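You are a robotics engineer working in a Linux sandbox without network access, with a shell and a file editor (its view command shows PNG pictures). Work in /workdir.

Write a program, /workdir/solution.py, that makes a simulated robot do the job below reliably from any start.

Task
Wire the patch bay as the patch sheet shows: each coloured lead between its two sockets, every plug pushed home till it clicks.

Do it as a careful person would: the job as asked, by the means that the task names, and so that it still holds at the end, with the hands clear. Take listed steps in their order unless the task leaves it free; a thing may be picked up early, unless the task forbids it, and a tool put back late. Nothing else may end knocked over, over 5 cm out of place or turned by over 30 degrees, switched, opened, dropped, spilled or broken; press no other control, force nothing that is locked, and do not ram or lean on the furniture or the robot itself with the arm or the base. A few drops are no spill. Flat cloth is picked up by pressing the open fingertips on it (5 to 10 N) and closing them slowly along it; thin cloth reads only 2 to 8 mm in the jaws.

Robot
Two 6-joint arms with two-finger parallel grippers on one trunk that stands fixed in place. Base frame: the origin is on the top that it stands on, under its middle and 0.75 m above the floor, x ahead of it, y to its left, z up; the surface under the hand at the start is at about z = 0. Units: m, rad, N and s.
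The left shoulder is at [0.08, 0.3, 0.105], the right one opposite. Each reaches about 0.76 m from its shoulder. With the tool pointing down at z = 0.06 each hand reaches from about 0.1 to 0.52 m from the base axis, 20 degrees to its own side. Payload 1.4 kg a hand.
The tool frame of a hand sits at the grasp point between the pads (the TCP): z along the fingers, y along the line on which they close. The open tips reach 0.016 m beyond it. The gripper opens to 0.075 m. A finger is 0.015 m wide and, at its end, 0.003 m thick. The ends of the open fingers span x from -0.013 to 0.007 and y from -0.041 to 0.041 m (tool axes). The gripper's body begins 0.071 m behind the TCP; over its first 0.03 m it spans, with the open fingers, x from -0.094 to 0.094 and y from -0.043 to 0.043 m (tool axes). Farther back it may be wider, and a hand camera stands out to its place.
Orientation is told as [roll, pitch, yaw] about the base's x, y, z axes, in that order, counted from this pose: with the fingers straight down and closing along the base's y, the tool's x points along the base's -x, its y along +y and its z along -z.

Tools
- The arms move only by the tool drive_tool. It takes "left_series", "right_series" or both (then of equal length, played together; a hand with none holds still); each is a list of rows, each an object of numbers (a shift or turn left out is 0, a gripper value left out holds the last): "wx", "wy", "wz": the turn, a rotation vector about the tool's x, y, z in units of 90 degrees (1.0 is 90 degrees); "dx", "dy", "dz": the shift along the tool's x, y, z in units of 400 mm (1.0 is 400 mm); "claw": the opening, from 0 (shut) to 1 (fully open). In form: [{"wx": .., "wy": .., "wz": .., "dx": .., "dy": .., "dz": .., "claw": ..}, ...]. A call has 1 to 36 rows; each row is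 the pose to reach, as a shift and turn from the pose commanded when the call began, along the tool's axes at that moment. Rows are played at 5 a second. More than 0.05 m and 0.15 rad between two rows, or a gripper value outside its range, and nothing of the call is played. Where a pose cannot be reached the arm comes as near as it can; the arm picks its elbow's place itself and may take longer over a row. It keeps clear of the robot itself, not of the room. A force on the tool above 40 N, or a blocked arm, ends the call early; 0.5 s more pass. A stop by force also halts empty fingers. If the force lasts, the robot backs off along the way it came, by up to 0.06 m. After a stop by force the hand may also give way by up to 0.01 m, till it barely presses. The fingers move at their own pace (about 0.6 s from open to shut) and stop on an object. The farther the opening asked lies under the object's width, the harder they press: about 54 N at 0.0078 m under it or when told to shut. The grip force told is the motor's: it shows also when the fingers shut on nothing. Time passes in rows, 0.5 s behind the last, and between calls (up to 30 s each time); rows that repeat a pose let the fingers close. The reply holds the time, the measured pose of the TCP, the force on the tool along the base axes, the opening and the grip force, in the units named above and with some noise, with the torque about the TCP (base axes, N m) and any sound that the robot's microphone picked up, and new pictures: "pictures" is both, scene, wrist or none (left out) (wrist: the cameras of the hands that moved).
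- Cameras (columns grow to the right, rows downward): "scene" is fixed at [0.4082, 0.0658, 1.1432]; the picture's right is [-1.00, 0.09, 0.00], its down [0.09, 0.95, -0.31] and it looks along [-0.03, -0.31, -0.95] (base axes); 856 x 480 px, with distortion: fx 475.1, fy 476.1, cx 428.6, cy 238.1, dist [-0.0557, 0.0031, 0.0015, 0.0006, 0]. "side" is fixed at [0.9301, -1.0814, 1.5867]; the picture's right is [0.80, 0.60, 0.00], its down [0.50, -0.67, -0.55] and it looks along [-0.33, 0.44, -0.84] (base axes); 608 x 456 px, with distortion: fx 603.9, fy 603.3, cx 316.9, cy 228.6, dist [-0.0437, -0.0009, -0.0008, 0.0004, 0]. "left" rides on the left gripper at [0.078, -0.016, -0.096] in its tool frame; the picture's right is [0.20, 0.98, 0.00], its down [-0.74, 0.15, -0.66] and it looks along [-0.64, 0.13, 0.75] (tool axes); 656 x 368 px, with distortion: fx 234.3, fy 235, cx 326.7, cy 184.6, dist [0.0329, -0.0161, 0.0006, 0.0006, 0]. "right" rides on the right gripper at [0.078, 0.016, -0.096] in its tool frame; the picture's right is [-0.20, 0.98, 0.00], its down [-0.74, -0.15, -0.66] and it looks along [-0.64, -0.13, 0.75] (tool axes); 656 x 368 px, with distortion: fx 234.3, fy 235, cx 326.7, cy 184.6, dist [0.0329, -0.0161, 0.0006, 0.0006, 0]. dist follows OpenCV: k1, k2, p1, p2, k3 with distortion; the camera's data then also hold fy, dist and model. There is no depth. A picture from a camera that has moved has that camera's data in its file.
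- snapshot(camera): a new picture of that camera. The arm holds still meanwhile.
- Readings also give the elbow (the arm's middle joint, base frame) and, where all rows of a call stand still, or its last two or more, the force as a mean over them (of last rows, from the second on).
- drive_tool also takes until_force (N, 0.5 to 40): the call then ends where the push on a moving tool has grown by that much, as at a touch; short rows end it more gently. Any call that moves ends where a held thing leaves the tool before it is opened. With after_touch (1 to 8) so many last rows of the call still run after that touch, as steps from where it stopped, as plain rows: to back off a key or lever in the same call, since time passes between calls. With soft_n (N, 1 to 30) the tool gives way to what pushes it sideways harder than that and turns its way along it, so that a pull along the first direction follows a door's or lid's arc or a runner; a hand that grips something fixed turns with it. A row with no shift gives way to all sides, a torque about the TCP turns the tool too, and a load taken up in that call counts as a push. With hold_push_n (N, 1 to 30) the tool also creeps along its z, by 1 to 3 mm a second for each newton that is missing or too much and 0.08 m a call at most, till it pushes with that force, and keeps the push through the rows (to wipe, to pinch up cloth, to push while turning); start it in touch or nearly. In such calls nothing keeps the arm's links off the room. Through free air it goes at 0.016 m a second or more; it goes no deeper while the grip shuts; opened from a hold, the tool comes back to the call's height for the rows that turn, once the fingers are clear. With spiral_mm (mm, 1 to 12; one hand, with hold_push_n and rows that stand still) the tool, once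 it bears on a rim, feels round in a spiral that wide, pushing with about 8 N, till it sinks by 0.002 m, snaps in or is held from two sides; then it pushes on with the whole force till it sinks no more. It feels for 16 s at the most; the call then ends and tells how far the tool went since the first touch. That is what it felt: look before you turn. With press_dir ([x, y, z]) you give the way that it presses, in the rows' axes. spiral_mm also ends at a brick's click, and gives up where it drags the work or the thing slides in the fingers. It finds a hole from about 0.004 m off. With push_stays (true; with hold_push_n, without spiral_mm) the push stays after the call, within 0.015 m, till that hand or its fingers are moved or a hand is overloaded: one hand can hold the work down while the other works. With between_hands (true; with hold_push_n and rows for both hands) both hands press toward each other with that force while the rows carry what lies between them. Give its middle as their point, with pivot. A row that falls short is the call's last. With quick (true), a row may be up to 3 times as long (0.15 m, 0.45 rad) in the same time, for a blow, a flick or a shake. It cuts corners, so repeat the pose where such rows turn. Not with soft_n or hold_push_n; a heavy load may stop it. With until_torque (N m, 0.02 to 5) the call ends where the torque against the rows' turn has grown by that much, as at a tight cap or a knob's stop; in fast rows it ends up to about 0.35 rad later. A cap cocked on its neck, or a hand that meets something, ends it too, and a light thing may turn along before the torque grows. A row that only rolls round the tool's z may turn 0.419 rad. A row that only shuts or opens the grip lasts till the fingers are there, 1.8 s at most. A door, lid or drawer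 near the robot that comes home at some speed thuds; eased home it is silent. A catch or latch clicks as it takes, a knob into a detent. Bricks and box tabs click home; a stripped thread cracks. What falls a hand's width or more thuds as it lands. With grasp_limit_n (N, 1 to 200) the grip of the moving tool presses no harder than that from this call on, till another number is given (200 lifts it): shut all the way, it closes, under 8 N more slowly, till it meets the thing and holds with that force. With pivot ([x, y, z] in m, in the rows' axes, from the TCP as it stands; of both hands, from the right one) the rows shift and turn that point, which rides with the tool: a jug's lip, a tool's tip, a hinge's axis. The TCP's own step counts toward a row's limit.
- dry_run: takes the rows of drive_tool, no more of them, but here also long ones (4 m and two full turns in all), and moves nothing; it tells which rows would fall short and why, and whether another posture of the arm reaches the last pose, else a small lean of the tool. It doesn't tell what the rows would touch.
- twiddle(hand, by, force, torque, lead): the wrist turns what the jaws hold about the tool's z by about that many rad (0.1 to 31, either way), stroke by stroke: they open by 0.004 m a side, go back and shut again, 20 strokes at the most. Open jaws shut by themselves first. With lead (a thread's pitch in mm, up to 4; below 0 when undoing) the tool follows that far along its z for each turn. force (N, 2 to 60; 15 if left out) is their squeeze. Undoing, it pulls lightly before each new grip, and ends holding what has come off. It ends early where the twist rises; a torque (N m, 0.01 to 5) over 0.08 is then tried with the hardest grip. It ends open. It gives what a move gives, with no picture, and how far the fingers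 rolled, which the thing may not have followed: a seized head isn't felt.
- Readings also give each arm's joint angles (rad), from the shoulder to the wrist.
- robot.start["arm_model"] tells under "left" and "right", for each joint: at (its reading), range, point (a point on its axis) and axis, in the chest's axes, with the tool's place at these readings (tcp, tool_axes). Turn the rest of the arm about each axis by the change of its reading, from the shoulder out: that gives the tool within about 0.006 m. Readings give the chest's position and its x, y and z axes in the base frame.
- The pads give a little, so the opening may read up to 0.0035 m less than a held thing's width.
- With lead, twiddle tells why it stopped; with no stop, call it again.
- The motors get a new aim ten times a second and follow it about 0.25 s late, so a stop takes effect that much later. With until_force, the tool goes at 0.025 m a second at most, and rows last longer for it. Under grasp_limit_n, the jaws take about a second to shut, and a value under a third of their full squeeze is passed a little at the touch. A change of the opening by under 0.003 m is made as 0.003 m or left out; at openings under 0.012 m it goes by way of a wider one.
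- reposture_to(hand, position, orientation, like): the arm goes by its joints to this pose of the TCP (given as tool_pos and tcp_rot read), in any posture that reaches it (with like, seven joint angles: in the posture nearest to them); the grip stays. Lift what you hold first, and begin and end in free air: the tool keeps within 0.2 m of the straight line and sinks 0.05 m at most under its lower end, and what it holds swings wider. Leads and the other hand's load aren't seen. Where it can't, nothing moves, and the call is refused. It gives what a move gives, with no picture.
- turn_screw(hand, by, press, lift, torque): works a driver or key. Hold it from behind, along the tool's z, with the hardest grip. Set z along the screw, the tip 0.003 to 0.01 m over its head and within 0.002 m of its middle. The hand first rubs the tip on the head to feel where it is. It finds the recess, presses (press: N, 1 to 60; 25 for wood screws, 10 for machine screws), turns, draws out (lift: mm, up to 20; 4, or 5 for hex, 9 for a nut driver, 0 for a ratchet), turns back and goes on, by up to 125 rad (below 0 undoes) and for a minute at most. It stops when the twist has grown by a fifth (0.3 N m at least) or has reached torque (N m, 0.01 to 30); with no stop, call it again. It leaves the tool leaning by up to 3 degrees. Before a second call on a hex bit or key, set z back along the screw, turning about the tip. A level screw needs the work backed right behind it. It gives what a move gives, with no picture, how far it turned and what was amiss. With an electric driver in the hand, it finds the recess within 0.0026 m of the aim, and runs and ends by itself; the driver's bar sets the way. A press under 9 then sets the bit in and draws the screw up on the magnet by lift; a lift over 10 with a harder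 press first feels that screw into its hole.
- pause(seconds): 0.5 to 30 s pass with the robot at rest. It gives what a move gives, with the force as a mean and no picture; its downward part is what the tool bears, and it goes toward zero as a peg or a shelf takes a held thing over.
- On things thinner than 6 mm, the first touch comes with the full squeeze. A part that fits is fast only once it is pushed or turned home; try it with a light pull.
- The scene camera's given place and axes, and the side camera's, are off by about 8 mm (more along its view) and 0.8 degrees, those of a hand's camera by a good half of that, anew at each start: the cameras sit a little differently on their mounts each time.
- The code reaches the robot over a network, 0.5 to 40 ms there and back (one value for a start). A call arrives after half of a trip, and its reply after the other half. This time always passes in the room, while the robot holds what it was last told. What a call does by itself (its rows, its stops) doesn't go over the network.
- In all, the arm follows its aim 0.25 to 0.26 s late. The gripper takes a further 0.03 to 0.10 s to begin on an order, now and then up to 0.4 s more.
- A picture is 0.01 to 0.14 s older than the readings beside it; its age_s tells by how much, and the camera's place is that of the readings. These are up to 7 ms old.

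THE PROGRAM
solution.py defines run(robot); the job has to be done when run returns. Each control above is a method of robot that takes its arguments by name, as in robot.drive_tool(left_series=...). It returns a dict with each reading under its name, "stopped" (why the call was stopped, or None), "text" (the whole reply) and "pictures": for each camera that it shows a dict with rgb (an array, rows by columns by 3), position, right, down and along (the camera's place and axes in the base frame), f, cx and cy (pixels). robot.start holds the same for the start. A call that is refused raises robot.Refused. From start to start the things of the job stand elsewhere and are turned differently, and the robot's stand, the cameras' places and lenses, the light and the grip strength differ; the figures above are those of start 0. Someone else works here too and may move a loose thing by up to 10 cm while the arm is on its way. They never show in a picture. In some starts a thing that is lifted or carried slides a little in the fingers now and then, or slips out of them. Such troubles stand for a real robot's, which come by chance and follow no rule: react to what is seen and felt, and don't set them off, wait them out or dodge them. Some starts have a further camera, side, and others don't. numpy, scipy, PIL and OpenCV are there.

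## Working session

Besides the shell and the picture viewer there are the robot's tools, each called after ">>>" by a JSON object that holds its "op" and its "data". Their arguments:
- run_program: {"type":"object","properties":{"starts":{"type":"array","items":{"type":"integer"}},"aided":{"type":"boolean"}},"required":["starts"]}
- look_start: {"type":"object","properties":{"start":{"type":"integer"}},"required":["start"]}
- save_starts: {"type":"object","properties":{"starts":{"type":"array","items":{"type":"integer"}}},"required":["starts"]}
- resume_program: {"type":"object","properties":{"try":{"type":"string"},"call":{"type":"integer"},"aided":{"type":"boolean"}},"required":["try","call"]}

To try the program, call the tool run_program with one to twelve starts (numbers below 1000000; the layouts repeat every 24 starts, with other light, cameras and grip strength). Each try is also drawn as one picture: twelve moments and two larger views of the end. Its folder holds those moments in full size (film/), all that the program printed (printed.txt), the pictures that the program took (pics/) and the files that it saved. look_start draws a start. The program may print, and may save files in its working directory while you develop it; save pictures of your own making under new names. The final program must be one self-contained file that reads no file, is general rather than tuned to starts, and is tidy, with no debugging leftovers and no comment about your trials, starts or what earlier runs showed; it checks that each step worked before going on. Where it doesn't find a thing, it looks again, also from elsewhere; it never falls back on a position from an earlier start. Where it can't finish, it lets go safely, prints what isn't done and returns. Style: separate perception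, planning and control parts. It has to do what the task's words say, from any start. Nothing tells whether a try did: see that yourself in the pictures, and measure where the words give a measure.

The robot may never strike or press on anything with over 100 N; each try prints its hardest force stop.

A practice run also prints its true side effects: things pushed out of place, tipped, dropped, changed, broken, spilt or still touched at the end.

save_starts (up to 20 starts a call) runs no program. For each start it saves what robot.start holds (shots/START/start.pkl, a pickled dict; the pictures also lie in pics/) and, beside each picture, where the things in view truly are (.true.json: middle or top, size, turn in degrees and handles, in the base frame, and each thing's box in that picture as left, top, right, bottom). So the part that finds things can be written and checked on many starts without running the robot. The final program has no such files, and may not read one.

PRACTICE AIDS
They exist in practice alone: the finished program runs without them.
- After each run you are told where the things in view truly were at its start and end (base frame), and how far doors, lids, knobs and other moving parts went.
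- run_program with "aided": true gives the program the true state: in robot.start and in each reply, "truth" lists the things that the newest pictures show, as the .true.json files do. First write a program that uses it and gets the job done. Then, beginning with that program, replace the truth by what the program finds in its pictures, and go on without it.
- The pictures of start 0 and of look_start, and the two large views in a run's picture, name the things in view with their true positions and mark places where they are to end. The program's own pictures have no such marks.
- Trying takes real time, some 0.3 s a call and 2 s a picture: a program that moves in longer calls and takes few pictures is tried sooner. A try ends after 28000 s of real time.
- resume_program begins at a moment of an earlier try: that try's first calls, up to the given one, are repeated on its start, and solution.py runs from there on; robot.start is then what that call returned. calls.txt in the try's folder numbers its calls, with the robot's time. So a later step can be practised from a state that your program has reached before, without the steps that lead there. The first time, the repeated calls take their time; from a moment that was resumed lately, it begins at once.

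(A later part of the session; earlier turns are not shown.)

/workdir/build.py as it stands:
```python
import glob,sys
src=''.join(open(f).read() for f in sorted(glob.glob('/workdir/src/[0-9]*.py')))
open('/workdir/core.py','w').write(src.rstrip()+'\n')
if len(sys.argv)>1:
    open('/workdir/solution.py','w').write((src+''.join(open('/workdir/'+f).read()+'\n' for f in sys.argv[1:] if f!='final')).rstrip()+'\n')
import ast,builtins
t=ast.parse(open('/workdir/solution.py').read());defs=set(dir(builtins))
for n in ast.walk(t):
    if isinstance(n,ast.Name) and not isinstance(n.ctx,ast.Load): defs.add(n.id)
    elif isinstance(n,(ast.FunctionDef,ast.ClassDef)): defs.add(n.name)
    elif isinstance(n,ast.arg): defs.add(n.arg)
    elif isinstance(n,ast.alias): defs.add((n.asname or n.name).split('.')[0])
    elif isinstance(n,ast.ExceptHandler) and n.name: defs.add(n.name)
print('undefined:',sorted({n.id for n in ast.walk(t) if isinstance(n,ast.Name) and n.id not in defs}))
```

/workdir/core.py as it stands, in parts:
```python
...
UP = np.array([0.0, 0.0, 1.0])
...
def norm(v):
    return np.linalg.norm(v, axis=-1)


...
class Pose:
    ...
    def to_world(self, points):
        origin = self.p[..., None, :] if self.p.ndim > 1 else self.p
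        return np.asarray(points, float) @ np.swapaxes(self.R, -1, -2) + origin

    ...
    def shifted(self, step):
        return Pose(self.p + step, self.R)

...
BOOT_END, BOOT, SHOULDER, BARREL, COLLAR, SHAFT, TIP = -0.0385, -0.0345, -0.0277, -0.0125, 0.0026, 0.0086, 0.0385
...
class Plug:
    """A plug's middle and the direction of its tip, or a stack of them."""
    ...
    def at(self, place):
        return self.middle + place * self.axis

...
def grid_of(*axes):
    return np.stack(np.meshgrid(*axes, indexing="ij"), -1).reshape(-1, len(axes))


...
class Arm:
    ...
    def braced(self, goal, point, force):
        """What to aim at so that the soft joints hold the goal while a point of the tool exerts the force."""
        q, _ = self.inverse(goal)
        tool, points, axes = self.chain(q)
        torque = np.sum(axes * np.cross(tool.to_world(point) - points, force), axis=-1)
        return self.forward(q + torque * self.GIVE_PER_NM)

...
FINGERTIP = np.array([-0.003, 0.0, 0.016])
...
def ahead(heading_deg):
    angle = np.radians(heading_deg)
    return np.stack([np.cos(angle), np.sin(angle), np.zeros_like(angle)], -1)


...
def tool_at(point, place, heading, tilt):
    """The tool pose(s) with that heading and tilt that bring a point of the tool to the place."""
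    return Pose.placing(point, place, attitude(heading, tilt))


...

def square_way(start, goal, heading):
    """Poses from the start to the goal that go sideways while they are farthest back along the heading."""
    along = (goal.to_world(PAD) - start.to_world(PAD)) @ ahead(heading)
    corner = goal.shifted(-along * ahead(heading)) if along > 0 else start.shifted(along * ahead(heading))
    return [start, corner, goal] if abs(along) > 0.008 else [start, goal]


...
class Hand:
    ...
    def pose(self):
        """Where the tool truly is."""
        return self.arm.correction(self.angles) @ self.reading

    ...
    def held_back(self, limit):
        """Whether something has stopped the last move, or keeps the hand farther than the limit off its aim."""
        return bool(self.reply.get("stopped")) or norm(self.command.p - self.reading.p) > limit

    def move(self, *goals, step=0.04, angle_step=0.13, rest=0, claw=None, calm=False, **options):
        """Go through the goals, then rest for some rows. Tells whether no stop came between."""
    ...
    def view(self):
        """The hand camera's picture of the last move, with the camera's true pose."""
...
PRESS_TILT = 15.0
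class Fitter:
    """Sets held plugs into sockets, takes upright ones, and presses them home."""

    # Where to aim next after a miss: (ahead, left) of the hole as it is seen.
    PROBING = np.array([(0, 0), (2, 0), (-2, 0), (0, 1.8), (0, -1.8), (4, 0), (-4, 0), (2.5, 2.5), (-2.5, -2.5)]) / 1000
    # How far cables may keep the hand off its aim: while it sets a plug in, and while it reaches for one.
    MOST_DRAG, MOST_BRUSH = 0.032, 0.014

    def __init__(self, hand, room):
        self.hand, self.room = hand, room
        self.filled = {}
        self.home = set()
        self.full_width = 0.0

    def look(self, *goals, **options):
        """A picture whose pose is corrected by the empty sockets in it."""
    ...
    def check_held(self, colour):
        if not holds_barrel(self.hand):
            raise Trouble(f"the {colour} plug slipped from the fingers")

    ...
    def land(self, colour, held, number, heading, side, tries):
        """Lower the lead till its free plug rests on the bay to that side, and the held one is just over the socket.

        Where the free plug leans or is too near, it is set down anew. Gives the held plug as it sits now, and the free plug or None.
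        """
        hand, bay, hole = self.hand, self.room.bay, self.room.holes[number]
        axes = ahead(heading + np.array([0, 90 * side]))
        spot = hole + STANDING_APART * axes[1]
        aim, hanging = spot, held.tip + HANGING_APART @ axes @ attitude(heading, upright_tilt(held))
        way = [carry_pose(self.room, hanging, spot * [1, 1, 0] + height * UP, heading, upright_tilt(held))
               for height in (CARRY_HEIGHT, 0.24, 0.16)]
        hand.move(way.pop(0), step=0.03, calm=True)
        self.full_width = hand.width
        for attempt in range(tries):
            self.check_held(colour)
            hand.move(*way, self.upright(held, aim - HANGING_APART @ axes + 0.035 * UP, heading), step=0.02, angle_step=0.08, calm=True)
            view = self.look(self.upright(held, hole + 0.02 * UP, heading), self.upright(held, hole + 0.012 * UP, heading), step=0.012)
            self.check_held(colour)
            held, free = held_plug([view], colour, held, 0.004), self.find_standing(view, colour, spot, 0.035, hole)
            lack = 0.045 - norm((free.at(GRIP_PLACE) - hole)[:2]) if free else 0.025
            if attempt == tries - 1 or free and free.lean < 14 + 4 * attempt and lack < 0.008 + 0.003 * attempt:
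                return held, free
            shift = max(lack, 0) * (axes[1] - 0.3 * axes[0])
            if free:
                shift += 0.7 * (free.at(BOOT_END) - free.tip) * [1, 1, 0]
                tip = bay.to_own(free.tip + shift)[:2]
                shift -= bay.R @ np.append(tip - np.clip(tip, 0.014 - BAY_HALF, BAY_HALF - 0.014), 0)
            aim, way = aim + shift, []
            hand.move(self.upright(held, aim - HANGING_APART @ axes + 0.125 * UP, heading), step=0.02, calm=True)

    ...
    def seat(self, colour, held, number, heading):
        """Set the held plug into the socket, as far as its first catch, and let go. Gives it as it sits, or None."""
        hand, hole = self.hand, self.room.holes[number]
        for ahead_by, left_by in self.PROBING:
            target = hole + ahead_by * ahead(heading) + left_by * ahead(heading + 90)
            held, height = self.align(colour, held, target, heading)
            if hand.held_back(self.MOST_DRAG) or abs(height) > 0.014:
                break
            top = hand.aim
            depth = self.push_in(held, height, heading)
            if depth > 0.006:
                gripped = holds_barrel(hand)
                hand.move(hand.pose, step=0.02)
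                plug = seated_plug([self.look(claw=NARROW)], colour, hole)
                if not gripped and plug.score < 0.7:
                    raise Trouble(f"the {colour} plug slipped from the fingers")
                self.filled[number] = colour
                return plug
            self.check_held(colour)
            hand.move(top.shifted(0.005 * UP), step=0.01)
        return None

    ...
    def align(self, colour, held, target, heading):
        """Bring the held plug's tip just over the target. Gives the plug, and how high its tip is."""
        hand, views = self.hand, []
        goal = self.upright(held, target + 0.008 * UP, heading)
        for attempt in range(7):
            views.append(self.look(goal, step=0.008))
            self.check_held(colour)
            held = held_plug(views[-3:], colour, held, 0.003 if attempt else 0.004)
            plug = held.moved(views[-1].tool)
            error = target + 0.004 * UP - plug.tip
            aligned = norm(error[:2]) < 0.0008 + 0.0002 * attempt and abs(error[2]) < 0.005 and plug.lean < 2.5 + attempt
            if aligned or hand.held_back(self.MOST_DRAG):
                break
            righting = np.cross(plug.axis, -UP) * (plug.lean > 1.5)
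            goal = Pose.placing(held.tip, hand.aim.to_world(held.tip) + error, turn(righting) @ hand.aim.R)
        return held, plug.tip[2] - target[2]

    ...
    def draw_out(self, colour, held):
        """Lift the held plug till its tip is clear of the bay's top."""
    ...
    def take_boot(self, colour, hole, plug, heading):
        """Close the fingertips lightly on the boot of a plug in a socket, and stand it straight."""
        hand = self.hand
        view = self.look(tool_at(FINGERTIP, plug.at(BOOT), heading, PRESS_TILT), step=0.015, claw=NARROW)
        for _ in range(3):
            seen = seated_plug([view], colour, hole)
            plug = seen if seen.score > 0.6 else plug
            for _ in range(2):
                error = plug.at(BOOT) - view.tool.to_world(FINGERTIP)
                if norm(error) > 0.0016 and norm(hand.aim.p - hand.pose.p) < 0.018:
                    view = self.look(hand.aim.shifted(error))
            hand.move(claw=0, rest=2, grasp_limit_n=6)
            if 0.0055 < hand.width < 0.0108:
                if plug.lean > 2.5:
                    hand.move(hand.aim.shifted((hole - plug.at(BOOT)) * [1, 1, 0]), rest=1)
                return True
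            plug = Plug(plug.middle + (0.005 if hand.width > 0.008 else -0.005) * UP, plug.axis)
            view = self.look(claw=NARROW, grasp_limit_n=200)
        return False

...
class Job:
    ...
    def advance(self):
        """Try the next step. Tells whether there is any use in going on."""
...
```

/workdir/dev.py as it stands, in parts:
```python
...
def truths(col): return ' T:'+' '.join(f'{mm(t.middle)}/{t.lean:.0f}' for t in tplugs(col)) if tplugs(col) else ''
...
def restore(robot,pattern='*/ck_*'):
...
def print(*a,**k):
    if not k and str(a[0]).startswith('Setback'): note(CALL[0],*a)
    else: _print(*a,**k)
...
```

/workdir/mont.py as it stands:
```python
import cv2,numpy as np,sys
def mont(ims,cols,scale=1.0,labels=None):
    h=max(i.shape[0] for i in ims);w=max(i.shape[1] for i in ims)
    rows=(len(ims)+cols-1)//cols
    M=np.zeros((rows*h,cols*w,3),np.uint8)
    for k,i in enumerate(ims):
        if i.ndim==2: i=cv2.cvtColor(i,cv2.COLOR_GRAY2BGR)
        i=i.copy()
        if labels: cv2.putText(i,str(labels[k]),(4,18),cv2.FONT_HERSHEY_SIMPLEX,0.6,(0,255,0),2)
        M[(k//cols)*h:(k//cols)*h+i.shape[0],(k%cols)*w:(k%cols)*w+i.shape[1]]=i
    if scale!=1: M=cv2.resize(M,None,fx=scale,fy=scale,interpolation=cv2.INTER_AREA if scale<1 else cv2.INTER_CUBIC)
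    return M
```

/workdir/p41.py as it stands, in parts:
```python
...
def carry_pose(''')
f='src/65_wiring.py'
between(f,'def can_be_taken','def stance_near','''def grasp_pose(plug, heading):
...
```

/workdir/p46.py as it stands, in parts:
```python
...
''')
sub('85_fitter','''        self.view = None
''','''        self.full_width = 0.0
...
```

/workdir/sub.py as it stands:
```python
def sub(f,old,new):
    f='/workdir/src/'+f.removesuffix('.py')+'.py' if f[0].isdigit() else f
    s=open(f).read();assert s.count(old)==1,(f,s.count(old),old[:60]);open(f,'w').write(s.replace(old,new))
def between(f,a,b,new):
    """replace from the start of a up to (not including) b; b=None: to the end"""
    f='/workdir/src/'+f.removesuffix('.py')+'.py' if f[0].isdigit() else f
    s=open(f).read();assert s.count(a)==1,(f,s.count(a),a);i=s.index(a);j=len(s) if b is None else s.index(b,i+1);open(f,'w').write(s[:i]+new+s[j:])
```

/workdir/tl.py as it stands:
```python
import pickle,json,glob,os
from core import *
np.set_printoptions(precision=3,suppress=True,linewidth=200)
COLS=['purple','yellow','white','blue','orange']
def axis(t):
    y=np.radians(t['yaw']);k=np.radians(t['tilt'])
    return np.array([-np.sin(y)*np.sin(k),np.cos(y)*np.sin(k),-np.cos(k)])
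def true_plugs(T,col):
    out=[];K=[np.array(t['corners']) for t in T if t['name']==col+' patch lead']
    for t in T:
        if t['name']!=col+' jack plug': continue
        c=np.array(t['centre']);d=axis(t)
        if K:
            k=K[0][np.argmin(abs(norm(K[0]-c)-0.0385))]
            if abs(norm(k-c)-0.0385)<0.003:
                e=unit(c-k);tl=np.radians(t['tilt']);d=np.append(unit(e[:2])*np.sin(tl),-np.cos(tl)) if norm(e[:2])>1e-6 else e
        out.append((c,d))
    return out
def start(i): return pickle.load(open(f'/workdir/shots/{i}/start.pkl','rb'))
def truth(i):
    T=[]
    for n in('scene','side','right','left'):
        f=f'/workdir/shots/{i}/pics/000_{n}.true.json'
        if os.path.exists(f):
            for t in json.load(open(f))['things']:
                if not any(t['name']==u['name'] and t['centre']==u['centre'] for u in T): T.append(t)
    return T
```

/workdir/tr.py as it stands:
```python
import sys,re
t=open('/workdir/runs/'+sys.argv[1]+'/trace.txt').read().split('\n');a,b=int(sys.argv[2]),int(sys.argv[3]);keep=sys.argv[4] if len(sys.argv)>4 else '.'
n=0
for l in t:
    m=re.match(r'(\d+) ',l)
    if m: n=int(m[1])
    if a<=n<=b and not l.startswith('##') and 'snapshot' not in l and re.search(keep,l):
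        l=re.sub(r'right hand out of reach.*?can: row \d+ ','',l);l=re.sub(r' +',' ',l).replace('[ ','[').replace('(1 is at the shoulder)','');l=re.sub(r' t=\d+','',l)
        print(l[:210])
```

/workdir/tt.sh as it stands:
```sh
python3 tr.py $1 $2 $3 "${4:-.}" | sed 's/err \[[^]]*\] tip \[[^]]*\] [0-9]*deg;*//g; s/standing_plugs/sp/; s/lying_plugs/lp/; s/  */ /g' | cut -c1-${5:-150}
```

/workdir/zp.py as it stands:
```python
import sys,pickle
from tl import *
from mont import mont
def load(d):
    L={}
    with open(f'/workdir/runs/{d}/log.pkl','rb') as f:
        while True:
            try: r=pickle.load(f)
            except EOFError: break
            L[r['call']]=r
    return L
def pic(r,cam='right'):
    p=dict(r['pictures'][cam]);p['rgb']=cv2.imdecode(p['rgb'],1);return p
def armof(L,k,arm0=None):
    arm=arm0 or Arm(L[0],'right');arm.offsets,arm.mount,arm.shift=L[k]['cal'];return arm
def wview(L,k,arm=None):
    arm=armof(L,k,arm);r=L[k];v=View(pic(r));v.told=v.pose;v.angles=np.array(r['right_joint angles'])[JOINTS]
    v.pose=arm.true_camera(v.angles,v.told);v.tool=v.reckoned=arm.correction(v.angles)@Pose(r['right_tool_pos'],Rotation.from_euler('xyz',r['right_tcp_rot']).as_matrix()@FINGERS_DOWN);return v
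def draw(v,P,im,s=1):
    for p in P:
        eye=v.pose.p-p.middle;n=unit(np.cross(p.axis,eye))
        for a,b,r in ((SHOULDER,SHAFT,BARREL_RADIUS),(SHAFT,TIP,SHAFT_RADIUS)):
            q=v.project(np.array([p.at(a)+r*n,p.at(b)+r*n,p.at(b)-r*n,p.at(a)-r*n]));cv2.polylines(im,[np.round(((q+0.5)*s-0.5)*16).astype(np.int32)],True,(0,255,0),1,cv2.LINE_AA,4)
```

>>> {"op": "resume_program", "data": {"try": "046_start3002", "call": 98, "aided": true}}

```text
start 3002: the program ran to its end; ended at 310 s after 76 calls; force stops 0; side effects: pb yellow lead b is still touched; picture: runs/047_start3002/film.png
truly, at the start (base frame, m): purple patch lead middle [0.359, -0.622, 0.004]; purple jack plug middle [0.257, -0.633, 0.007], turned 83.0 degrees; purple jack plug middle [0.264, -0.585, 0.007], turned 83.0 degrees; yellow patch lead middle [0.321, -0.505, 0.004]; yellow jack plug middle [0.222, -0.528, 0.007], turned 90.0 degrees; yellow jack plug middle [0.223, -0.48, 0.007], turned 90.0 degrees; white patch lead middle [0.474, -0.066, 0.0]; white jack plug middle [0.373, -0.08, 0.007], turned 85.0 degrees; white jack plug middle [0.378, -0.032, 0.007], turned 85.0 degrees; blue patch lead middle [0.467, 0.006, 0.0]; blue jack plug middle [0.368, 0.028, 0.007], turned 64.0 degrees; blue jack plug middle [0.389, 0.071, 0.007], turned 64.0 degrees; orange patch lead middle [0.356, 0.11, 0.004]; orange jack plug middle [0.252, 0.116, 0.007], turned 67.0 degrees; orange jack plug middle [0.271, 0.161, 0.007], turned 67.0 degrees; burnt valve middle [0.2, 0.48, 0.044], turned 90.0 degrees
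truly, at the end (base frame, m): purple patch lead middle [0.359, -0.622, 0.004]; purple jack plug middle [0.257, -0.633, 0.007], turned 83.0 degrees; purple jack plug middle [0.264, -0.585, 0.007], turned 83.0 degrees; yellow patch lead middle [0.279, -0.367, 0.178]; yellow jack plug middle [0.271, -0.355, 0.066], turned 44.0 degrees; yellow jack plug middle [0.308, -0.352, 0.099], turned 25.0 degrees; white patch lead middle [0.393, -0.067, 0.004]; white jack plug middle [0.316, -0.125, 0.007], turned 112.0 degrees; white jack plug middle [0.297, -0.103, 0.007], turned 123.0 degrees; blue patch lead middle [0.301, -0.401, 0.157]; blue jack plug middle [0.27, -0.398, 0.066], turned 38.0 degrees; blue jack plug middle [0.309, -0.398, 0.054], turned 11.0 degrees; orange patch lead middle [0.356, 0.11, 0.004]; orange jack plug middle [0.251, 0.116, 0.007], turned 67.0 degrees; orange jack plug middle [0.271, 0.161, 0.007], turned 67.0 degrees; burnt valve middle [0.2, 0.48, 0.044], turned 90.0 degrees
resume 046_start3002/ck_0098_138.0_0.2718_-0.3281.pkl 0.0002
0 0 d0 -0.1 d 1.9 17s  66]/1 [312 -352 84]/3 the right tool went since the first touch: [0.002, 0.0023, -0.0017] ; -2 2 d0 -0.5 d 1.4 17s  66]/1 [320 -351 83]/6  ; 151 finish the right tool went since the first touch: [-0.0014, -0.0014, -0.0089] ; 5 0 d0 0.8 d 9.5 3s  66]/1 [310 -357 74]/6  ; 157 finish the right tool went since the first touch: [0.0028, -0.0052, -0.0091]  ; 2 -3 d0 -0.5 d 9.9 6s  66]/1 [310 -359 74]/8  ; 0 3 d0 -0.5 d 1.7 17s 66]/1 [307 -353 83]/11 the right tool went since the first touch: [-0.0066, -0.002, -0.0016] ; -3 -1 d0 -3.4 d 0.2 17s  66]/1 [310 -350 83]/8 
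cpu 7
```

```bash
cd /workdir && cat > e26.py <<'E'
def main(robot):
    job,i=restore(robot);JOB[0]=job;F=job.fitter;hand=job.hand
    _seat=F.seat;N=[0]
    def seat(colour,held,number,heading):
        N[0]+=1
        if N[0]==1: return _seat(colour,held,number,heading)
        hole=job.room.holes[number];A=ahead(heading+np.array([0,90]))/1000
        for a,l in ((0,0),(-2,2),(-3,0),(2,-3),(0,3),(7,0),(5,3),(0,0)):
            held,height=F.align(colour,held,hole+np.array([a,l])@A,heading)
            top=hand.aim;p0=hand.pose.to_world(held.tip);z0=p0[2]-height;out=[]
            base=top.shifted(-(height+0.005)*UP)
            for s in ((0,0),(3,0),(6,0),(8,0),(8,-4),(4,-3),(0,-3),(-4,-3),(-7,-3),(-7,2),(-4,2),(0,3),(4,3),(8,4)):
                hand.move(hand.arm.braced(base.shifted(np.array(s)@A),held.tip,-1.5*UP),step=0.007,rest=0)
                p=hand.pose.to_world(held.tip);d=z0-p[2];q=(p-p0)@A.T*1e6;out.append(f'{q[0]:.0f},{q[1]:.0f},{d*1000:.0f}')
                if d>0.003: break
            hand.move(pictures='wrist')
            _print(a,l,' '.join(out),truths(colour)[-18:])
            F.draw_out(colour,held)
        raise KeyboardInterrupt
    F.seat=seat
    try: job.advance()
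    except KeyboardInterrupt: pass
E
python3 build.py dev.py e26.py
```

```text
undefined: []
```

>>> {"op": "resume_program", "data": {"try": "046_start3002", "call": 98, "aided": true}}

```text
start 3002: the program ran to its end; ended at 326 s after 188 calls; force stops 0; side effects: pb yellow lead b is still touched; picture: runs/048_start3002/film.png
truly, at the start (base frame, m): purple patch lead middle [0.359, -0.622, 0.004]; purple jack plug middle [0.257, -0.633, 0.007], turned 83.0 degrees; purple jack plug middle [0.264, -0.585, 0.007], turned 83.0 degrees; yellow patch lead middle [0.321, -0.505, 0.004]; yellow jack plug middle [0.222, -0.528, 0.007], turned 90.0 degrees; yellow jack plug middle [0.223, -0.48, 0.007], turned 90.0 degrees; white patch lead middle [0.474, -0.066, 0.0]; white jack plug middle [0.373, -0.08, 0.007], turned 85.0 degrees; white jack plug middle [0.378, -0.032, 0.007], turned 85.0 degrees; blue patch lead middle [0.467, 0.006, 0.0]; blue jack plug middle [0.368, 0.028, 0.007], turned 64.0 degrees; blue jack plug middle [0.389, 0.071, 0.007], turned 64.0 degrees; orange patch lead middle [0.356, 0.11, 0.004]; orange jack plug middle [0.252, 0.116, 0.007], turned 67.0 degrees; orange jack plug middle [0.271, 0.161, 0.007], turned 67.0 degrees; burnt valve middle [0.2, 0.48, 0.044], turned 90.0 degrees
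truly, at the end (base frame, m): purple patch lead middle [0.359, -0.622, 0.004]; purple jack plug middle [0.257, -0.633, 0.007], turned 83.0 degrees; purple jack plug middle [0.264, -0.585, 0.007], turned 83.0 degrees; yellow patch lead middle [0.287, -0.365, 0.177]; yellow jack plug middle [0.271, -0.355, 0.066], turned 44.0 degrees; yellow jack plug middle [0.31, -0.351, 0.095], turned 19.0 degrees; white patch lead middle [0.393, -0.067, 0.004]; white jack plug middle [0.316, -0.125, 0.007], turned 112.0 degrees; white jack plug middle [0.297, -0.103, 0.007], turned 123.0 degrees; blue patch lead middle [0.301, -0.401, 0.157]; blue jack plug middle [0.27, -0.398, 0.066], turned 38.0 degrees; blue jack plug middle [0.309, -0.398, 0.054], turned 11.0 degrees; orange patch lead middle [0.356, 0.11, 0.004]; orange jack plug middle [0.251, 0.116, 0.007], turned 67.0 degrees; orange jack plug middle [0.271, 0.161, 0.007], turned 67.0 degrees; burnt valve middle [0.2, 0.48, 0.044], turned 90.0 degrees
resume 046_start3002/ck_0098_138.0_0.2718_-0.3281.pkl 0.0002
0 0 -1,-2,2 1,-2,2 5,-1,2 7,-0,3 8,-1,3 1 [312 -363 81]/17
-2 2 0,-1,0 1,-1,0 4,1,0 6,2,0 6,2,0 4,1,0 4,-1,-3 3,-2,-6 2,-2,-7 2,-1,-7 2,-1,-7 3,1,-5 4,2,-1 4,3,0 /1 [312 -349 83]/9
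-3 0 -0,1,-3 1,2,-2 1,2,0 2,4,0 2,4,0 1,2,-0 0,1,-3 0,-1,-5 -0,-1,-8 -0,-0,-8 1,1,-7 1,1,-4 2,3,-1 3,5,0 /1 [313 -348 83]/9
2 -3 0,1,-3 1,3,-1 1,5,0 2,5,0 2,5,0 1,3,1 0,1,-2 -0,-1,-4 -1,-2,-7 -0,-1,-7 0,0,-7 1,2,-5 2,4,-1 2,6,1 /1 [313 -352 83]/9
0 3 -0,0,-4 0,1,-3 1,2,-1 1,3,-0 1,3,0 0,3,0 -1,1,-3 -1,-1,-6 -2,-1,-8 -2,-1,-9 -1,0,-8 0,1,-5 1,2,-2 2,6,0 /1 [318 -348 83]/9
7 0 0,2,-3 0,4,-1 1,7,0 1,9,2 1,8,2 1,6,-1 1,2,-3 -0,-0,-5 -1,-2,-8 -1,-2,-8 -0,-1,-6 1,3,-4 1,6,-1 2,10,1 /1 [326 -351 86]/8
5 3 0,2,-5 1,3,-4 1,4,-2 1,5,-0 2,5,-0 0,4,-1 -0,3,-4 -1,1,-7 -1,0,-10 -1,1,-10 -1,1,-10 1,2,-7 1,4,-3 1,7,0 /1 [321 -352 87]/8
0 0 -0,-0,-3 1,1,-3 1,1,-1 1,2,1 1,2,1 0,1,1 -0,-0,-3 -1,-1,-6 -1,-2,-7 -1,-1,-7 -1,-1,-7 -1,1,-5 0,2,-2 1,3,0 /1 [312 -350 84]/9

cpu 9
```

```bash
cd /workdir && cp -r src src_046 && cat > p49.py <<'E'
from sub import *
sub('85_fitter','''    # Where to aim next after a miss: (ahead, left) of the hole as it is seen.
    PROBING = np.array([(0, 0), (2, 0), (-2, 0), (0, 1.8), (0, -1.8), (4, 0), (-4, 0), (2.5, 2.5), (-2.5, -2.5)]) / 1000
''','')
sub('85_fitter','''        self.full_width = 0.0

''','''        self.full_width, self.boot_hold = 0.0, BOOT + 0.0015

''')
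sub('85_fitter','''        for ahead_by, left_by in self.PROBING:
            target = hole + ahead_by * ahead(heading) + left_by * ahead(heading + 90)
            held, height = self.align(colour, held, target, heading)
            if hand.held_back(self.MOST_DRAG) or abs(height) > 0.014:
                break
            top = hand.aim
''','''        axes, misses, drift = ahead(heading + np.array([0, 90])), [], np.zeros(2)
        for _ in range(14):
            held, tip = self.align(colour, held, hole + (likeliest_hole(misses) - drift) @ axes, heading)
            height = tip[2] - hole[2]
            if hand.held_back(self.MOST_DRAG) or abs(height) > 0.014:
                break
            top, start = hand.aim, hand.pose.to_world(held.tip)
''')
sub('85_fitter','''            self.check_held(colour)
            hand.move(top.shifted(0.005 * UP), step=0.01)
''','''            self.check_held(colour)
            slide = axes @ (hand.pose.to_world(held.tip) - start)
            misses.append(axes @ (tip - hole) + slide)
            drift += 0.5 * (slide - drift)
            hand.move(top.shifted(0.005 * UP), step=0.01)
''')
sub('85_fitter','Gives the plug, and how high its tip is.','Gives the plug, and where its tip is.')
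sub('85_fitter','return held, plug.tip[2] - target[2]','return held, plug.tip')
sub('85_fitter','tool_at(FINGERTIP, plug.at(BOOT), heading, PRESS_TILT), step=0.015','tool_at(FINGERTIP, plug.at(self.boot_hold), heading, PRESS_TILT), step=0.015')
sub('85_fitter','error = plug.at(BOOT) - view.tool','error = plug.at(self.boot_hold) - view.tool')
sub('85_fitter','''            plug = Plug(plug.middle + (0.005 if hand.width > 0.008 else -0.005) * UP, plug.axis)
''','''            self.boot_hold = np.clip(self.boot_hold + (-0.0025 if hand.width > 0.008 else 0.0025), BOOT_END, SHOULDER)
''')
sub('65_wiring','''def square_way(''','''def likeliest_hole(misses):
    """Where to try a plug next, (ahead, left) of the hole as it is seen, when it has met the top at these places.

    The hand's camera judges poorly how far ahead the plug's tip is.
    """
    places = grid_of(np.arange(-12, 13), np.arange(-6, 7)) * 0.0005

    def caught(tries):
        return np.exp(-(norm(places - tries[:, None]) / 0.0016) ** 4)
    chance = np.exp(-0.5 * np.square(norm(places / [0.0028, 0.0011]))) * np.prod(1 - 0.9 * caught(np.reshape(misses, (-1, 2))), axis=0)
    return places[(caught(places) @ chance).argmax()]


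def square_way(''')
E
python3 p49.py && python3 build.py && python3 -c "
from core import *
m=[]
for i in range(14): m.append(likeliest_hole(m))
print((np.array(m)*1000).tolist())"; cat src/60_table.py | sed -n 1,175p
```

```text
undefined: []
[[0.0, 0.0], [-2.5, 0.0], [2.5, 0.0], [0.0, -1.0], [0.0, 1.5], [-4.500000000000001, 0.0], [4.500000000000001, 0.0], [-2.0, -1.0], [2.0, -1.0], [-2.5, 1.5], [2.5, 1.5], [-4.500000000000001, -1.0], [4.500000000000001, -1.0], [-5.0, 1.5]]
# =============================================================================
# Planning: moves over the table
# =============================================================================

GRIP_PLACE = -0.015
CABLE_PLACES = (-0.06, -0.085)
STEEP = -34.0


class Grasp(namedtuple("Grasp", "plug place aside heading tilt")):
    """How to take a lying lead: at which place along the plug's axis, how far to its left, and with which stance."""

    @property
    def spot(self):
        return self.plug.at(self.place) + self.aside * np.cross(self.plug.axis, UP)


def on_table(place, heading, tilt):
    """Tool pose(s) with the pads over the place and the fingertips just on the table."""
    pose = tool_at(PAD, place, heading, tilt)
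    lowest = pose.to_world([[-0.011, 0, 0.016], [0.005, 0, 0.016]])[..., 2].min(axis=-1)
    return pose.shifted(-lowest[..., None] * UP)


def wrapped(degrees):
    return (degrees + 180) % 360 - 180


def sides_of(plugs):
    """For each plug of a lead, the side to which its cable bends, seen from its tip: 1 left, -1 right."""
    if len(plugs) < 2:
        return [1]
    apart = (plugs[1].at(-0.09) - plugs[0].at(-0.09)) @ np.cross(plugs[0].axis, UP)
    return [1, -1] if apart > 0 else [-1, 1]


def finger_marks(places, along, aside=0.0, steep=True):
    """Points of the table that the fingers sweep when they close, that far left of the places, on things that lie along so."""
    lengthwise = [-0.008, 0.002, 0.012, 0.022] if steep else [-0.008, -0.002, 0.004, 0.01]
    ahead_by, left_by = grid_of(lengthwise, np.append(np.linspace(-0.008, aside - 0.016, 3), np.linspace(0.008, aside + 0.016, 3))).T[..., None]
    return places[..., None, :] + ahead_by * along[..., None, :] + left_by * np.cross(UP, along)[..., None, :]


def lead_marks(places, along, side):
    """Points of the table under a lead in its shape of rest, given where one plug is taken and its partner's side."""
    legs = grid_of(np.arange(-0.045, 0.11, 0.012), [0.0, PLUG_SPACING])
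    bend = [(0.108 + 0.024 * np.sin(angle), 0.024 * (1 - np.cos(angle))) for angle in np.linspace(0, np.pi, 7)]
    ahead_by, aside = np.vstack([legs, bend]).T[..., None]
    return places[..., None, :] + ahead_by * along[..., None, :] + side * aside * np.cross(UP, along)[..., None, :]


class TablePlanner:
    """Finds reachable, clear poses to look at a lead, take a plug, drag it, and stand it up.

    A plug can be set into a socket only if it was taken steeply, from beyond its cable end. The wrist
    allows that near the shoulder alone, so a lead that lies farther out is first dragged to a stage there.
    """

    def __init__(self, room):
        self.room = room
        spots = grid_of(room.bay.p[0] + np.arange(-0.13, 0.061, 0.019), room.bay.p[1] + np.arange(-0.38, 0.381, 0.019),
                        [0.0], np.arange(-70, 71, 10.0))
        spots = spots[room.gaps(spots[:, :3]) > 0.035]
        spots = spots[room.burden(on_table(spots[:, :3], spots[:, 3], STEEP), 0.012, 0.075) < np.inf]
        self.stages = spots[room.gaps(spots[:, :3] - 0.055 * ahead(spots[:, 3])) > 0.012]

    def viewpoint(self, target, heading):
        """A pose from which the hand's camera sees the target clear of the fingers."""
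        tries = grid_of(np.arange(-90, 91, 15.0), np.arange(-20, 31, 10.0), [0.015, 0.035], [-0.08, 0.0, 0.08], [0.11, 0.15, 0.2])
        costs = abs(tries[:, 0] - heading) / 80 + abs(tries[:, 1]) / 30 + abs(tries[:, 2:]) @ [15.0, 7.5, 12.5]
        R = attitude(tries[:, 0], tries[:, 1])
        poses = Pose(target - (R @ tries[:, 2:, None])[..., 0], R)
        best = self.room.choose(poses, costs, 0.02, 0.05)
        return None if best is None else poses[best]

    def steepest(self, place, heading, least):
        """The pose with the pads at the place that is tilted back as far as the wrist allows."""
        poses = tool_at(PAD, place, heading, np.arange(least, 45.0))
        return poses[int(self.room.arm.posture(poses, 0.05)[1].argmax())]

    def grasp(self, holds, plugs, clutter, about=None):
        """The best way to take one of the holds (plug, place, handicap), with room for the fingers. None if there is none.

        Where the hand is over the plug already, about is its heading, and it has to stay near that.
        """
        grasps, costs = [], []
        for (plug, place, handicap), aside, steep in product(holds, (0.0, -0.0035, 0.0035, -0.007, 0.007), (True, False)):
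            marks = finger_marks(plug.at(place), -plug.axis, aside, steep)
            gaps = np.min([clutter.gaps(marks)] + [other.gaps(marks, -0.07) - 0.005 for other in plugs if other is not plug], axis=0)
            burden = handicap + 2000 * abs(aside) + 300 * np.mean(gaps < 0.0005) ** 0.3 + 25 * np.mean(gaps < 0.005) ** 0.3
            for skew, tilt in product((0, -9, 9, 180), (STEEP, STEEP + 1.5, STEEP + 3, -22) if steep else (-10, 0, 15, 30)):
                heading = wrapped(heading_of(-plug.axis) + skew)
                if about is None or abs(wrapped(heading - about)) < 50:
                    grasps.append(Grasp(plug, place, aside, heading, tilt))
                    costs.append(burden + abs(skew) + 0.4 * (tilt - STEEP) + 15 * (tilt > STEEP + 3))
        if not grasps:
            return None
        poses = on_table(*map(np.array, zip(*[(grasp.spot, grasp.heading, grasp.tilt) for grasp in grasps])))
        best = self.room.choose(poses, np.array(costs) / 20, *((0.005, 0.05) if about is None else (0.002, 0.04)))
        return None if best is None else grasps[best]

    def drag(self, pose, plug, side, clutter, least):
        """Poses that drag the lead in the jaws to a stage, or that at least turn it toward one."""
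        start, place = pose.to_world(PAD) * [1, 1, 0], plug.at(GRIP_PLACE) * [1, 1, 0]
        heading, tilt = stance_of(pose)
        spots, along = self.stages[:, :3], ahead(self.stages[:, 3])
        swing = wrapped(self.stages[:, 3] - heading_of(-plug.axis))
        parts = np.linspace(0, 1, 7)[1:]
        marks, beside = lead_marks(spots, along, side), side * PLUG_SPACING * np.cross(UP, along)
        trails = place + parts[:, None] * (spots - place)[:, None]
        trails = np.concatenate([trails, trails + beside[:, None]], axis=1)
        costs = norm(spots - place) + 0.0012 * abs(swing)
        costs += 0.2 * (costs < least) + 3 * np.maximum(0.025 - self.room.gaps(spots + beside), 0)
        costs += 15 * np.maximum(0.014 - clutter.gaps(finger_marks(spots, along)).min(axis=1), 0)
        costs += 0.25 * np.sqrt(np.mean(clutter.gaps(marks) < 0.01, axis=1)) + 0.2 * np.mean(self.room.gaps(marks) < 0, axis=1)
        costs += 0.2 * np.mean(clutter.gaps(trails) < 0.015, axis=1)
        costs += 0.5 * np.maximum(side * (spots - place) @ np.cross(plug.axis, UP), 0)
        order = np.argsort(costs)[:400]
        ends = spots[order] + (start - place) @ unit(-plug.axis * [1, 1, 0]) * along[order]
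        for share in (1.0, 0.6, 0.3, 0.0):
            places = start + parts[:, None] * (ends - start)[:, None]
            paths = on_table(places, heading + share * swing[order, None] * parts, tilt)
            free = (self.room.gaps(places) > 0.008).all(axis=1)
            best = self.room.choose(paths[free], costs[order][free] / 0.05, 0.002, 0.0)
            if best is not None:
                return list(paths[free][best])
        return None

    def raising(self, pose, held, side):
        """Poses that stand the held plug upright close over the table, so that the lead keeps its shape."""
        heading, tilt = stance_of(pose)
        start = pose.to_world(held.tip)
        tries = grid_of(np.arange(-0.02, 0.2, 0.02), np.arange(-0.2, 0.21, 0.02), np.arange(-60, 61, 10.0))
        ends = start * [1, 1, 0] + np.column_stack([tries[:, :2], np.full(len(tries), 0.022)])
        partner = ends * [1, 1, 0] + 0.055 * ahead(tries[:, 2] + 90 * side)
        costs = norm(tries[:, :2] - [0.04, 0]) + 0.001 * abs(tries[:, 2] - heading)
        costs += 3 * np.maximum(0.04 - self.room.gaps(partner), 0) + 3 * np.maximum(ends[:, 0] - self.room.bay.p[0] - 0.08, 0)
        costs += 0.5 * np.maximum((ends - start) @ ahead(heading + 90 * side) - 0.015, 0)
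        parts = np.array([0.3, 0.5, 0.75, 1.0])
        paths = tool_at(held.tip, start + 0.008 * UP + parts[:, None] * (ends - start)[:, None],
                        heading + parts * (tries[:, 2:] - heading), tilt + parts * (upright_tilt(held) - tilt))
        best = self.room.choose(paths, costs / 0.06, 0.008, 0.03)
        return None if best is None else list(paths[best])

    def laying(self, held, side, clutter):
        """Poses that lower the hanging lead on a free part of the table, with its plugs apart, and tip it over there."""
        bay = self.room.bay.p
        spots = grid_of(bay[0] + np.arange(-0.14, 0.011, 0.02), bay[1] + np.arange(-0.38, 0.381, 0.02), [0.0], np.arange(-40, 41, 10.0))
        tips, headings = spots[:, :3], spots[:, 3]
        along, aside = ahead(headings), ahead(headings + 90 * side)
        grips = tips + (TIP - GRIP_PLACE) * along
        marks = lead_marks(grips, along, side)
        costs = 0.2 * norm(tips - bay) + norm(np.column_stack([grips, headings / 500])[:, None] - self.stages * [1, 1, 1, 1 / 500]).min(axis=1)
        costs += np.sqrt(np.mean(self.room.gaps(marks) < 0.035, axis=1)) + 0.4 * np.sqrt(np.mean(clutter.gaps(marks) < 0.02, axis=1))
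        places = np.stack([tips + 0.025 * aside - 0.015 * along] + [tips] * 4, axis=1) + np.outer([0.11, 0.018, 0.012, 0.01, 0.01], UP)
        paths = tool_at(held.tip, places, headings[:, None], upright_tilt(held) - np.array([0, 0, 25, 50, 68]))
        best = self.room.choose(paths, costs / 0.06, 0.005, 0.03)
        return None if best is None else list(paths[best])


def carry_pose(room, point, place, heading, tilt):
    """The reachable pose that comes nearest to having that point of the tool at the place, so turned, with no roll."""
    tries = grid_of(np.arange(0.0, 0.13, 0.015), np.arange(-100.0, 101.0, 5.0), [0.0, 5.0, 10.0])
    poses = tool_at(point, place + tries[:, :1] * ahead(heading_of(place - room.shoulder)), heading + tries[:, 1], tilt + tries[:, 2])
    return room.best_of(poses, abs(tries) @ [1000.0, 0.4, 2.0] / 30, 0.005)


def upright_tilt(held):
    """The tool's tilt at which the plug in its jaws points straight down."""
    return np.degrees(np.arctan2(held.axis[0], held.axis[2]))
```

```bash
cd /workdir && ls -d runs/*start43 runs/*start2419 runs/*start19 runs/*start1027 2>/dev/null; d=$(ls -d runs/*start2419 | tail -1); sh tt.sh ${d:5} 11 75 'sp |hanging|held|< take|< land|lp |grasp|drag|Setback' 170 | head -70
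```

```text
runs/036_start19
runs/038_start43
runs/039_start43
runs/043_start2419
runs/044_start2419
runs/044_start43
 grasp G([157 -17 7] -0.015 0.0 -11/-34)
 grasp G([157 -17 7] -0.015 0.0 -10/-34)
19 stand_up.drag p=[232 15 18] -11/-34/-0 e=[-3 1 9] w=12.8 
 < drag True
 held th=59 [10.6 0.2 19.6] 0.89 tip [252.5 49.8 26.9] lean 5.4 n 0 fix [0.0 0.0 0.0] T:[256 48 65]/7 [210 54 8]/81
 hanging 1 T:[252 52 369]/2 [260 90 237]/15 [109 27 115]
 < take (P([10.6 0.2 19.6] [0.86 0.01 0.51] 0.89), 1)
 held th=61 [10.9 0.7 20.1] 1.04 tip [270.5 -396.9 57.8] lean 1.9 n 2 fix [0.6 -0.1 0.5] T:[270 -398 97]/2 [334 -403 82]/20
 < land (P([10.9 0.7 20.1] [0.88 0.01 0.48] 1.04), P([338.2 -405.8 81.0] [-0.17 0.16 -0.97] 1.17))
 held th=61 [10.7 0.4 19.9] 1.05 tip [270.6 -397.8 54.2] lean 0.6 n 2 fix [0.5 -1.1 0.6] T:[270 -398 93]/0 [334 -403 82]/19
 held th=61 [10.8 0.4 19.9] 1.05 tip [272.0 -397.7 50.1] lean 0.4 n 2 fix [0.7 -1.1 1.5] T:[271 -397 89]/0 [334 -403 82]/19
 held th=61 [10.8 0.4 19.8] 1.05 tip [270.5 -396.6 48.3] lean 0.7 n 3 fix [0.1 -0.7 0.9] T:[270 -397 87]/0 [337 -402 81]/22
 < take_upright None
 < take_upright None
 < take_upright P([8.4 -0.0 17.3] [0.79 -0. 0.61] 0.00)
 held th=53 [6.8 0.7 16.9] 0.99 tip [271.8 -396.9 59.8] lean 0.9 n 2 fix [0.8 -0.3 0.4] T:[272 -397 99]/1 [334 -403 77]/36
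 held th=53 [6.7 0.8 17.1] 0.99 tip [269.0 -397.8 58.4] lean 1.4 n 3 fix [-0.4 -0.3 0.7] T:[270 -398 97]/1 [328 -366 63]/63
 < land (P([6.7 0.8 17.1] [0.8 -0.02 0.6 ] 0.99), P([327.2 -369.5 64.4] [-0.3 0.83 -0.48] 1.15))
 grasp G([177 4 7] -0.015 0.007 37/-22)
 grasp G([181 -2 7] -0.015 0.0 38/-22)
69 stand_up.drag p=[179 -116 14] 20/-22/0 e=[-2 2 6] w=12.7 
 < drag True
 held th=62 [12.1 -0.3 17.0] 0.83 tip [157.4 -135.3 27.2] lean 6.7 n 0 fix [0.0 0.0 0.0] T:[214 -146 27]/48 [161 -135 65]/8
 hanging 0 T:[215 -133 287]/30 [161 -120 369]/2 [70 -39 86]
 < take (P([12.1 -0.3 17.0] [0.88 -0.03 0.47] 0.83), -1)
```

```bash
cd /workdir && cat sv.py; sh tt.sh 044_start2419 11 22 . 170 | head -40; python3 sv.py 044_start2419:0,14,19,20,21 2>&1 | tail -2
```

```text
# sv.py run:call,... -> v/a.png scene pictures rectified to the table (x up, y left)
from zp import *
ims=[];lab=[]
box=[0.08,0.52,-0.33,0.27]
for a in sys.argv[1:]:
    if a.startswith('box'): box=list(map(float,a[4:].split(',')));continue
    d,ks=a.split(':');L=load(d)
    for k in map(int,ks.split(',')):
        while 'scene' not in L.get(k,{}).get('pictures',{}): k+=1
        v=View(pic(L[k],'scene'));c=0.0012
        X,Y=np.meshgrid(np.arange(box[1],box[0],-c),np.arange(box[3],box[2],-c),indexing='ij')
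        px=v.project(np.stack([X,Y,0*X+0.005],-1)).astype(np.float32)
        im=cv2.remap(v.rgb[...,::-1].copy(),px[...,0],px[...,1],cv2.INTER_CUBIC)
        ims.append((255*(im/255.)**0.6).astype(np.uint8));lab.append(f'{d[9:]}:{k}')
cv2.imwrite('v/a.png',mont(ims,min(len(ims),3),1,lab))
11 p=[307 14 151] 44/20/0 e=[1 -2 1] w=75.0 
CHECKPOINT 0 call 11
 lp blue [144 16 7]/90 0.69 [143 -20 7]/90 0.67 T:[142 -14 7]/88 [143 21 7]/90
 lp blue [144 16 7]/90 0.68 [143 -20 7]/90 0.67 T:[142 -14 7]/88 [143 21 7]/90
 lp blue [143 -20 7]/90 1.02 [144 16 7]/90 1.01 T:[142 -14 7]/88 [143 21 7]/90
13 take.find_lead p=[163 16 103] 75/0/-0 e=[0 1 -2] w=75.0 
14 take.find_lead p=[163 15 104] 75/0/-0 e=[0 1 -2] w=75.0 
 lp blue [143 20 7]/90 1.04 [142 -14 7]/90 1.01 T:[142 -14 7]/88 [143 21 7]/90
 < find_lead ((P([143.5 20.4 7.2] [-1. 0.08 0. ] 1.04), P([142.3 -14.2 7.2] [-0.98 0.19 0. ] 1.01)), )
 grasp G([157 -17 7] -0.015 0.0 -11/-34)
15 take.pinch p=[159 -15 67] -11/-34/1 e=[2 1 0] w=28.4 
16 take.pinch p=[159 -15 30] -11/-34/0 e=[1 2 1] w=28.4 
 lp blue [142 -15 7]/90 1.00 T:[142 -14 7]/88 [143 21 7]/90
 grasp G([157 -17 7] -0.015 0.0 -10/-34)
17 take.pinch p=[157 -18 8] -10/-34/0 e=[1 1 2] w=28.4 
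18 take.pinch p=[156 -18 7] -10/-34/0 e=[0 1 2] w=12.8 
 < pinch P([7.9 0.0 20.0] [0.83 0. 0.56] 0.00)
19 stand_up.drag p=[232 15 18] -11/-34/-0 e=[-3 1 9] w=12.8 
 < drag True
20 stand_up.swivel p=[232 16 18] -10/-35/0 e=[-4 1 9] w=17.7 
21 stand_up.swivel p=[231 17 18] -11/-35/0 e=[-2 2 8] w=17.8 
 lp blue [217 20 7]/90 0.75 T:[216 21 20]/95 [208 26 7]/90
22 stand_up.swivel p=[231 17 18] -11/-35/1 e=[-2 3 13] w=17.8 
```

View /workdir/v/a.png

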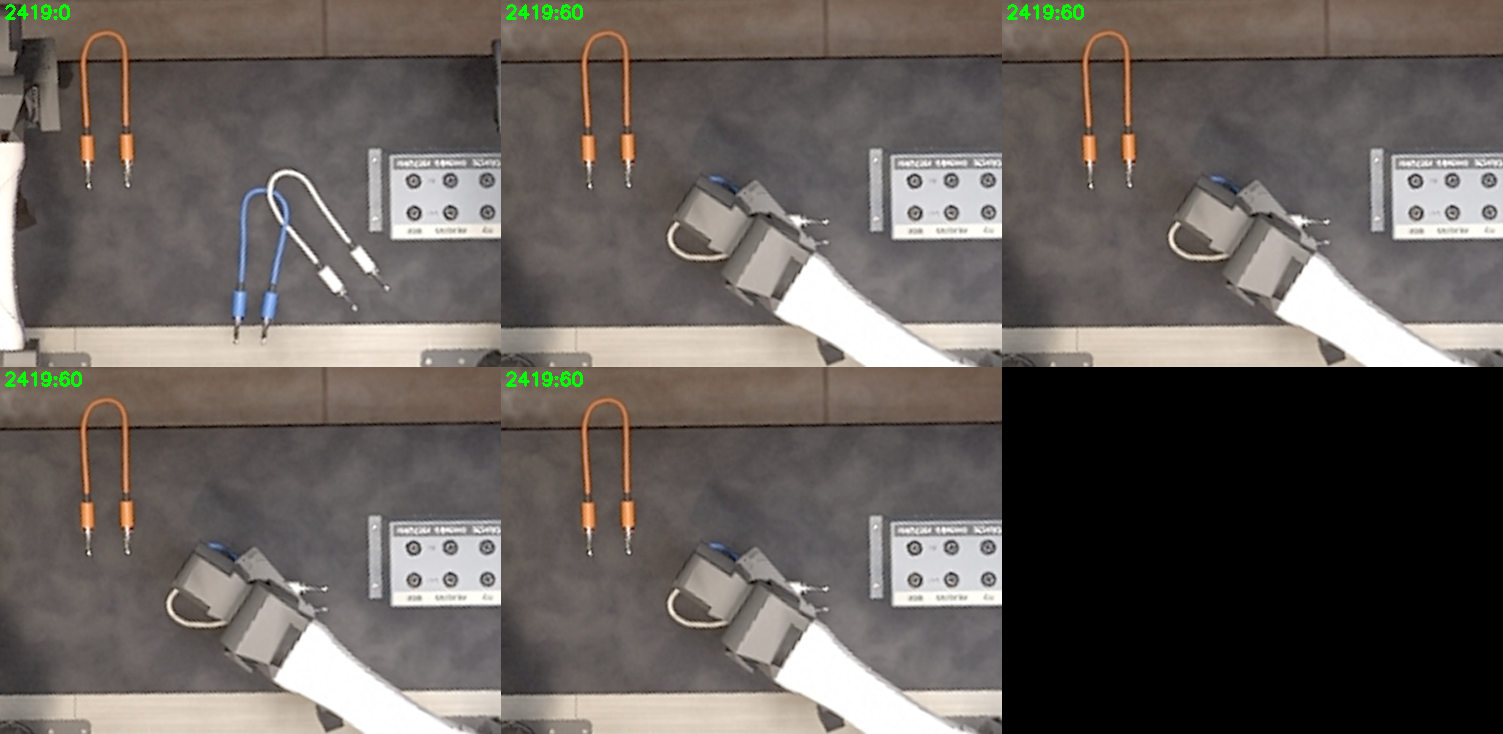

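```bash
cd /workdir && python3 - <<'E'
from zp import *
L=load('044_start2419')
ims=[]
for k in (14,16,21,24,25,26):
    if 'right' in L[k].get('pictures',{}):
        im=pic(L[k],'right')['rgb'][...,::-1][::-1,::-1];ims.append(((255*(im/255.)**0.6).astype(np.uint8),str(k)))
cv2.imwrite('v/b.png',mont([a for a,b in ims],3,1,[b for a,b in ims]))
E
sh tt.sh 044_start2419 22 30 . 170
```

```text
22 stand_up.swivel p=[231 17 18] -11/-35/1 e=[-2 3 13] w=17.8 
23 stand_up.swivel p=[231 18 18] -11/-35/1 e=[-2 3 13] w=12.8 
 < swivel P([7.9 -0.0 20.5] [0.82 0. 0.58] 0.00)
24 take.stand_up p=[258 47 81] -20/54/-0 e=[-1 -1 -2] w=12.8 
 held th=59 [10.6 0.2 19.6] 0.89 tip [252.5 49.8 26.9] lean 5.4 n 0 fix [0.0 0.0 0.0] T:[256 48 65]/7 [210 54 8]/81
 < stand_up P([10.6 0.2 19.6] [0.86 0.01 0.51] 0.89)
25 take.hoist p=[255 51 387] 40/59/0 e=[-0 -0 -3] w=12.8 
 hanging 1 T:[252 52 369]/2 [260 90 237]/15 [109 27 115]
 < hoist 1
 < take (P([10.6 0.2 19.6] [0.86 0.01 0.51] 0.89), 1)
26 set_in.land p=[276 -386 388] -43/59/-1 e=[-2 -1 -2] w=12.8 
27 set_in.land p=[277 -384 135] -43/59/-0 e=[-1 1 -0] w=12.7 
28 set_in.land p=[271 -399 113] -44/59/0 e=[-1 -1 1] w=12.7 
 held th=61 [10.9 0.7 20.1] 1.04 tip [270.5 -396.9 57.8] lean 1.9 n 2 fix [0.6 -0.1 0.5] T:[270 -398 97]/2 [334 -403 82]/20
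 sp blue [338 -406 81]/14 1.17 [324 -396 81]/25 1.00 T:[270 -398 97]/2 [334 -403 82]/20
 < find_standing P([338.2 -405.8 81.0] [-0.17 0.16 -0.97] 1.17)
 < land (P([10.9 0.7 20.1] [0.88 0.01 0.48] 1.04), P([338.2 -405.8 81.0] [-0.17 0.16 -0.97] 1.17))
29 seat.align p=[270 -398 109] -44/61/0 e=[-0 0 0] w=12.7 
 held th=61 [10.7 0.4 19.9] 1.05 tip [270.6 -397.8 54.2] lean 0.6 n 2 fix [0.5 -1.1 0.6] T:[270 -398 93]/0 [334 -403 82]/19
30 seat.align p=[271 -397 104] -44/61/0 e=[0 -0 1] w=12.7 
 held th=61 [10.8 0.4 19.9] 1.05 tip [272.0 -397.7 50.1] lean 0.4 n 2 fix [0.7 -1.1 1.5] T:[271 -397 89]/0 [334 -403 82]/19
```

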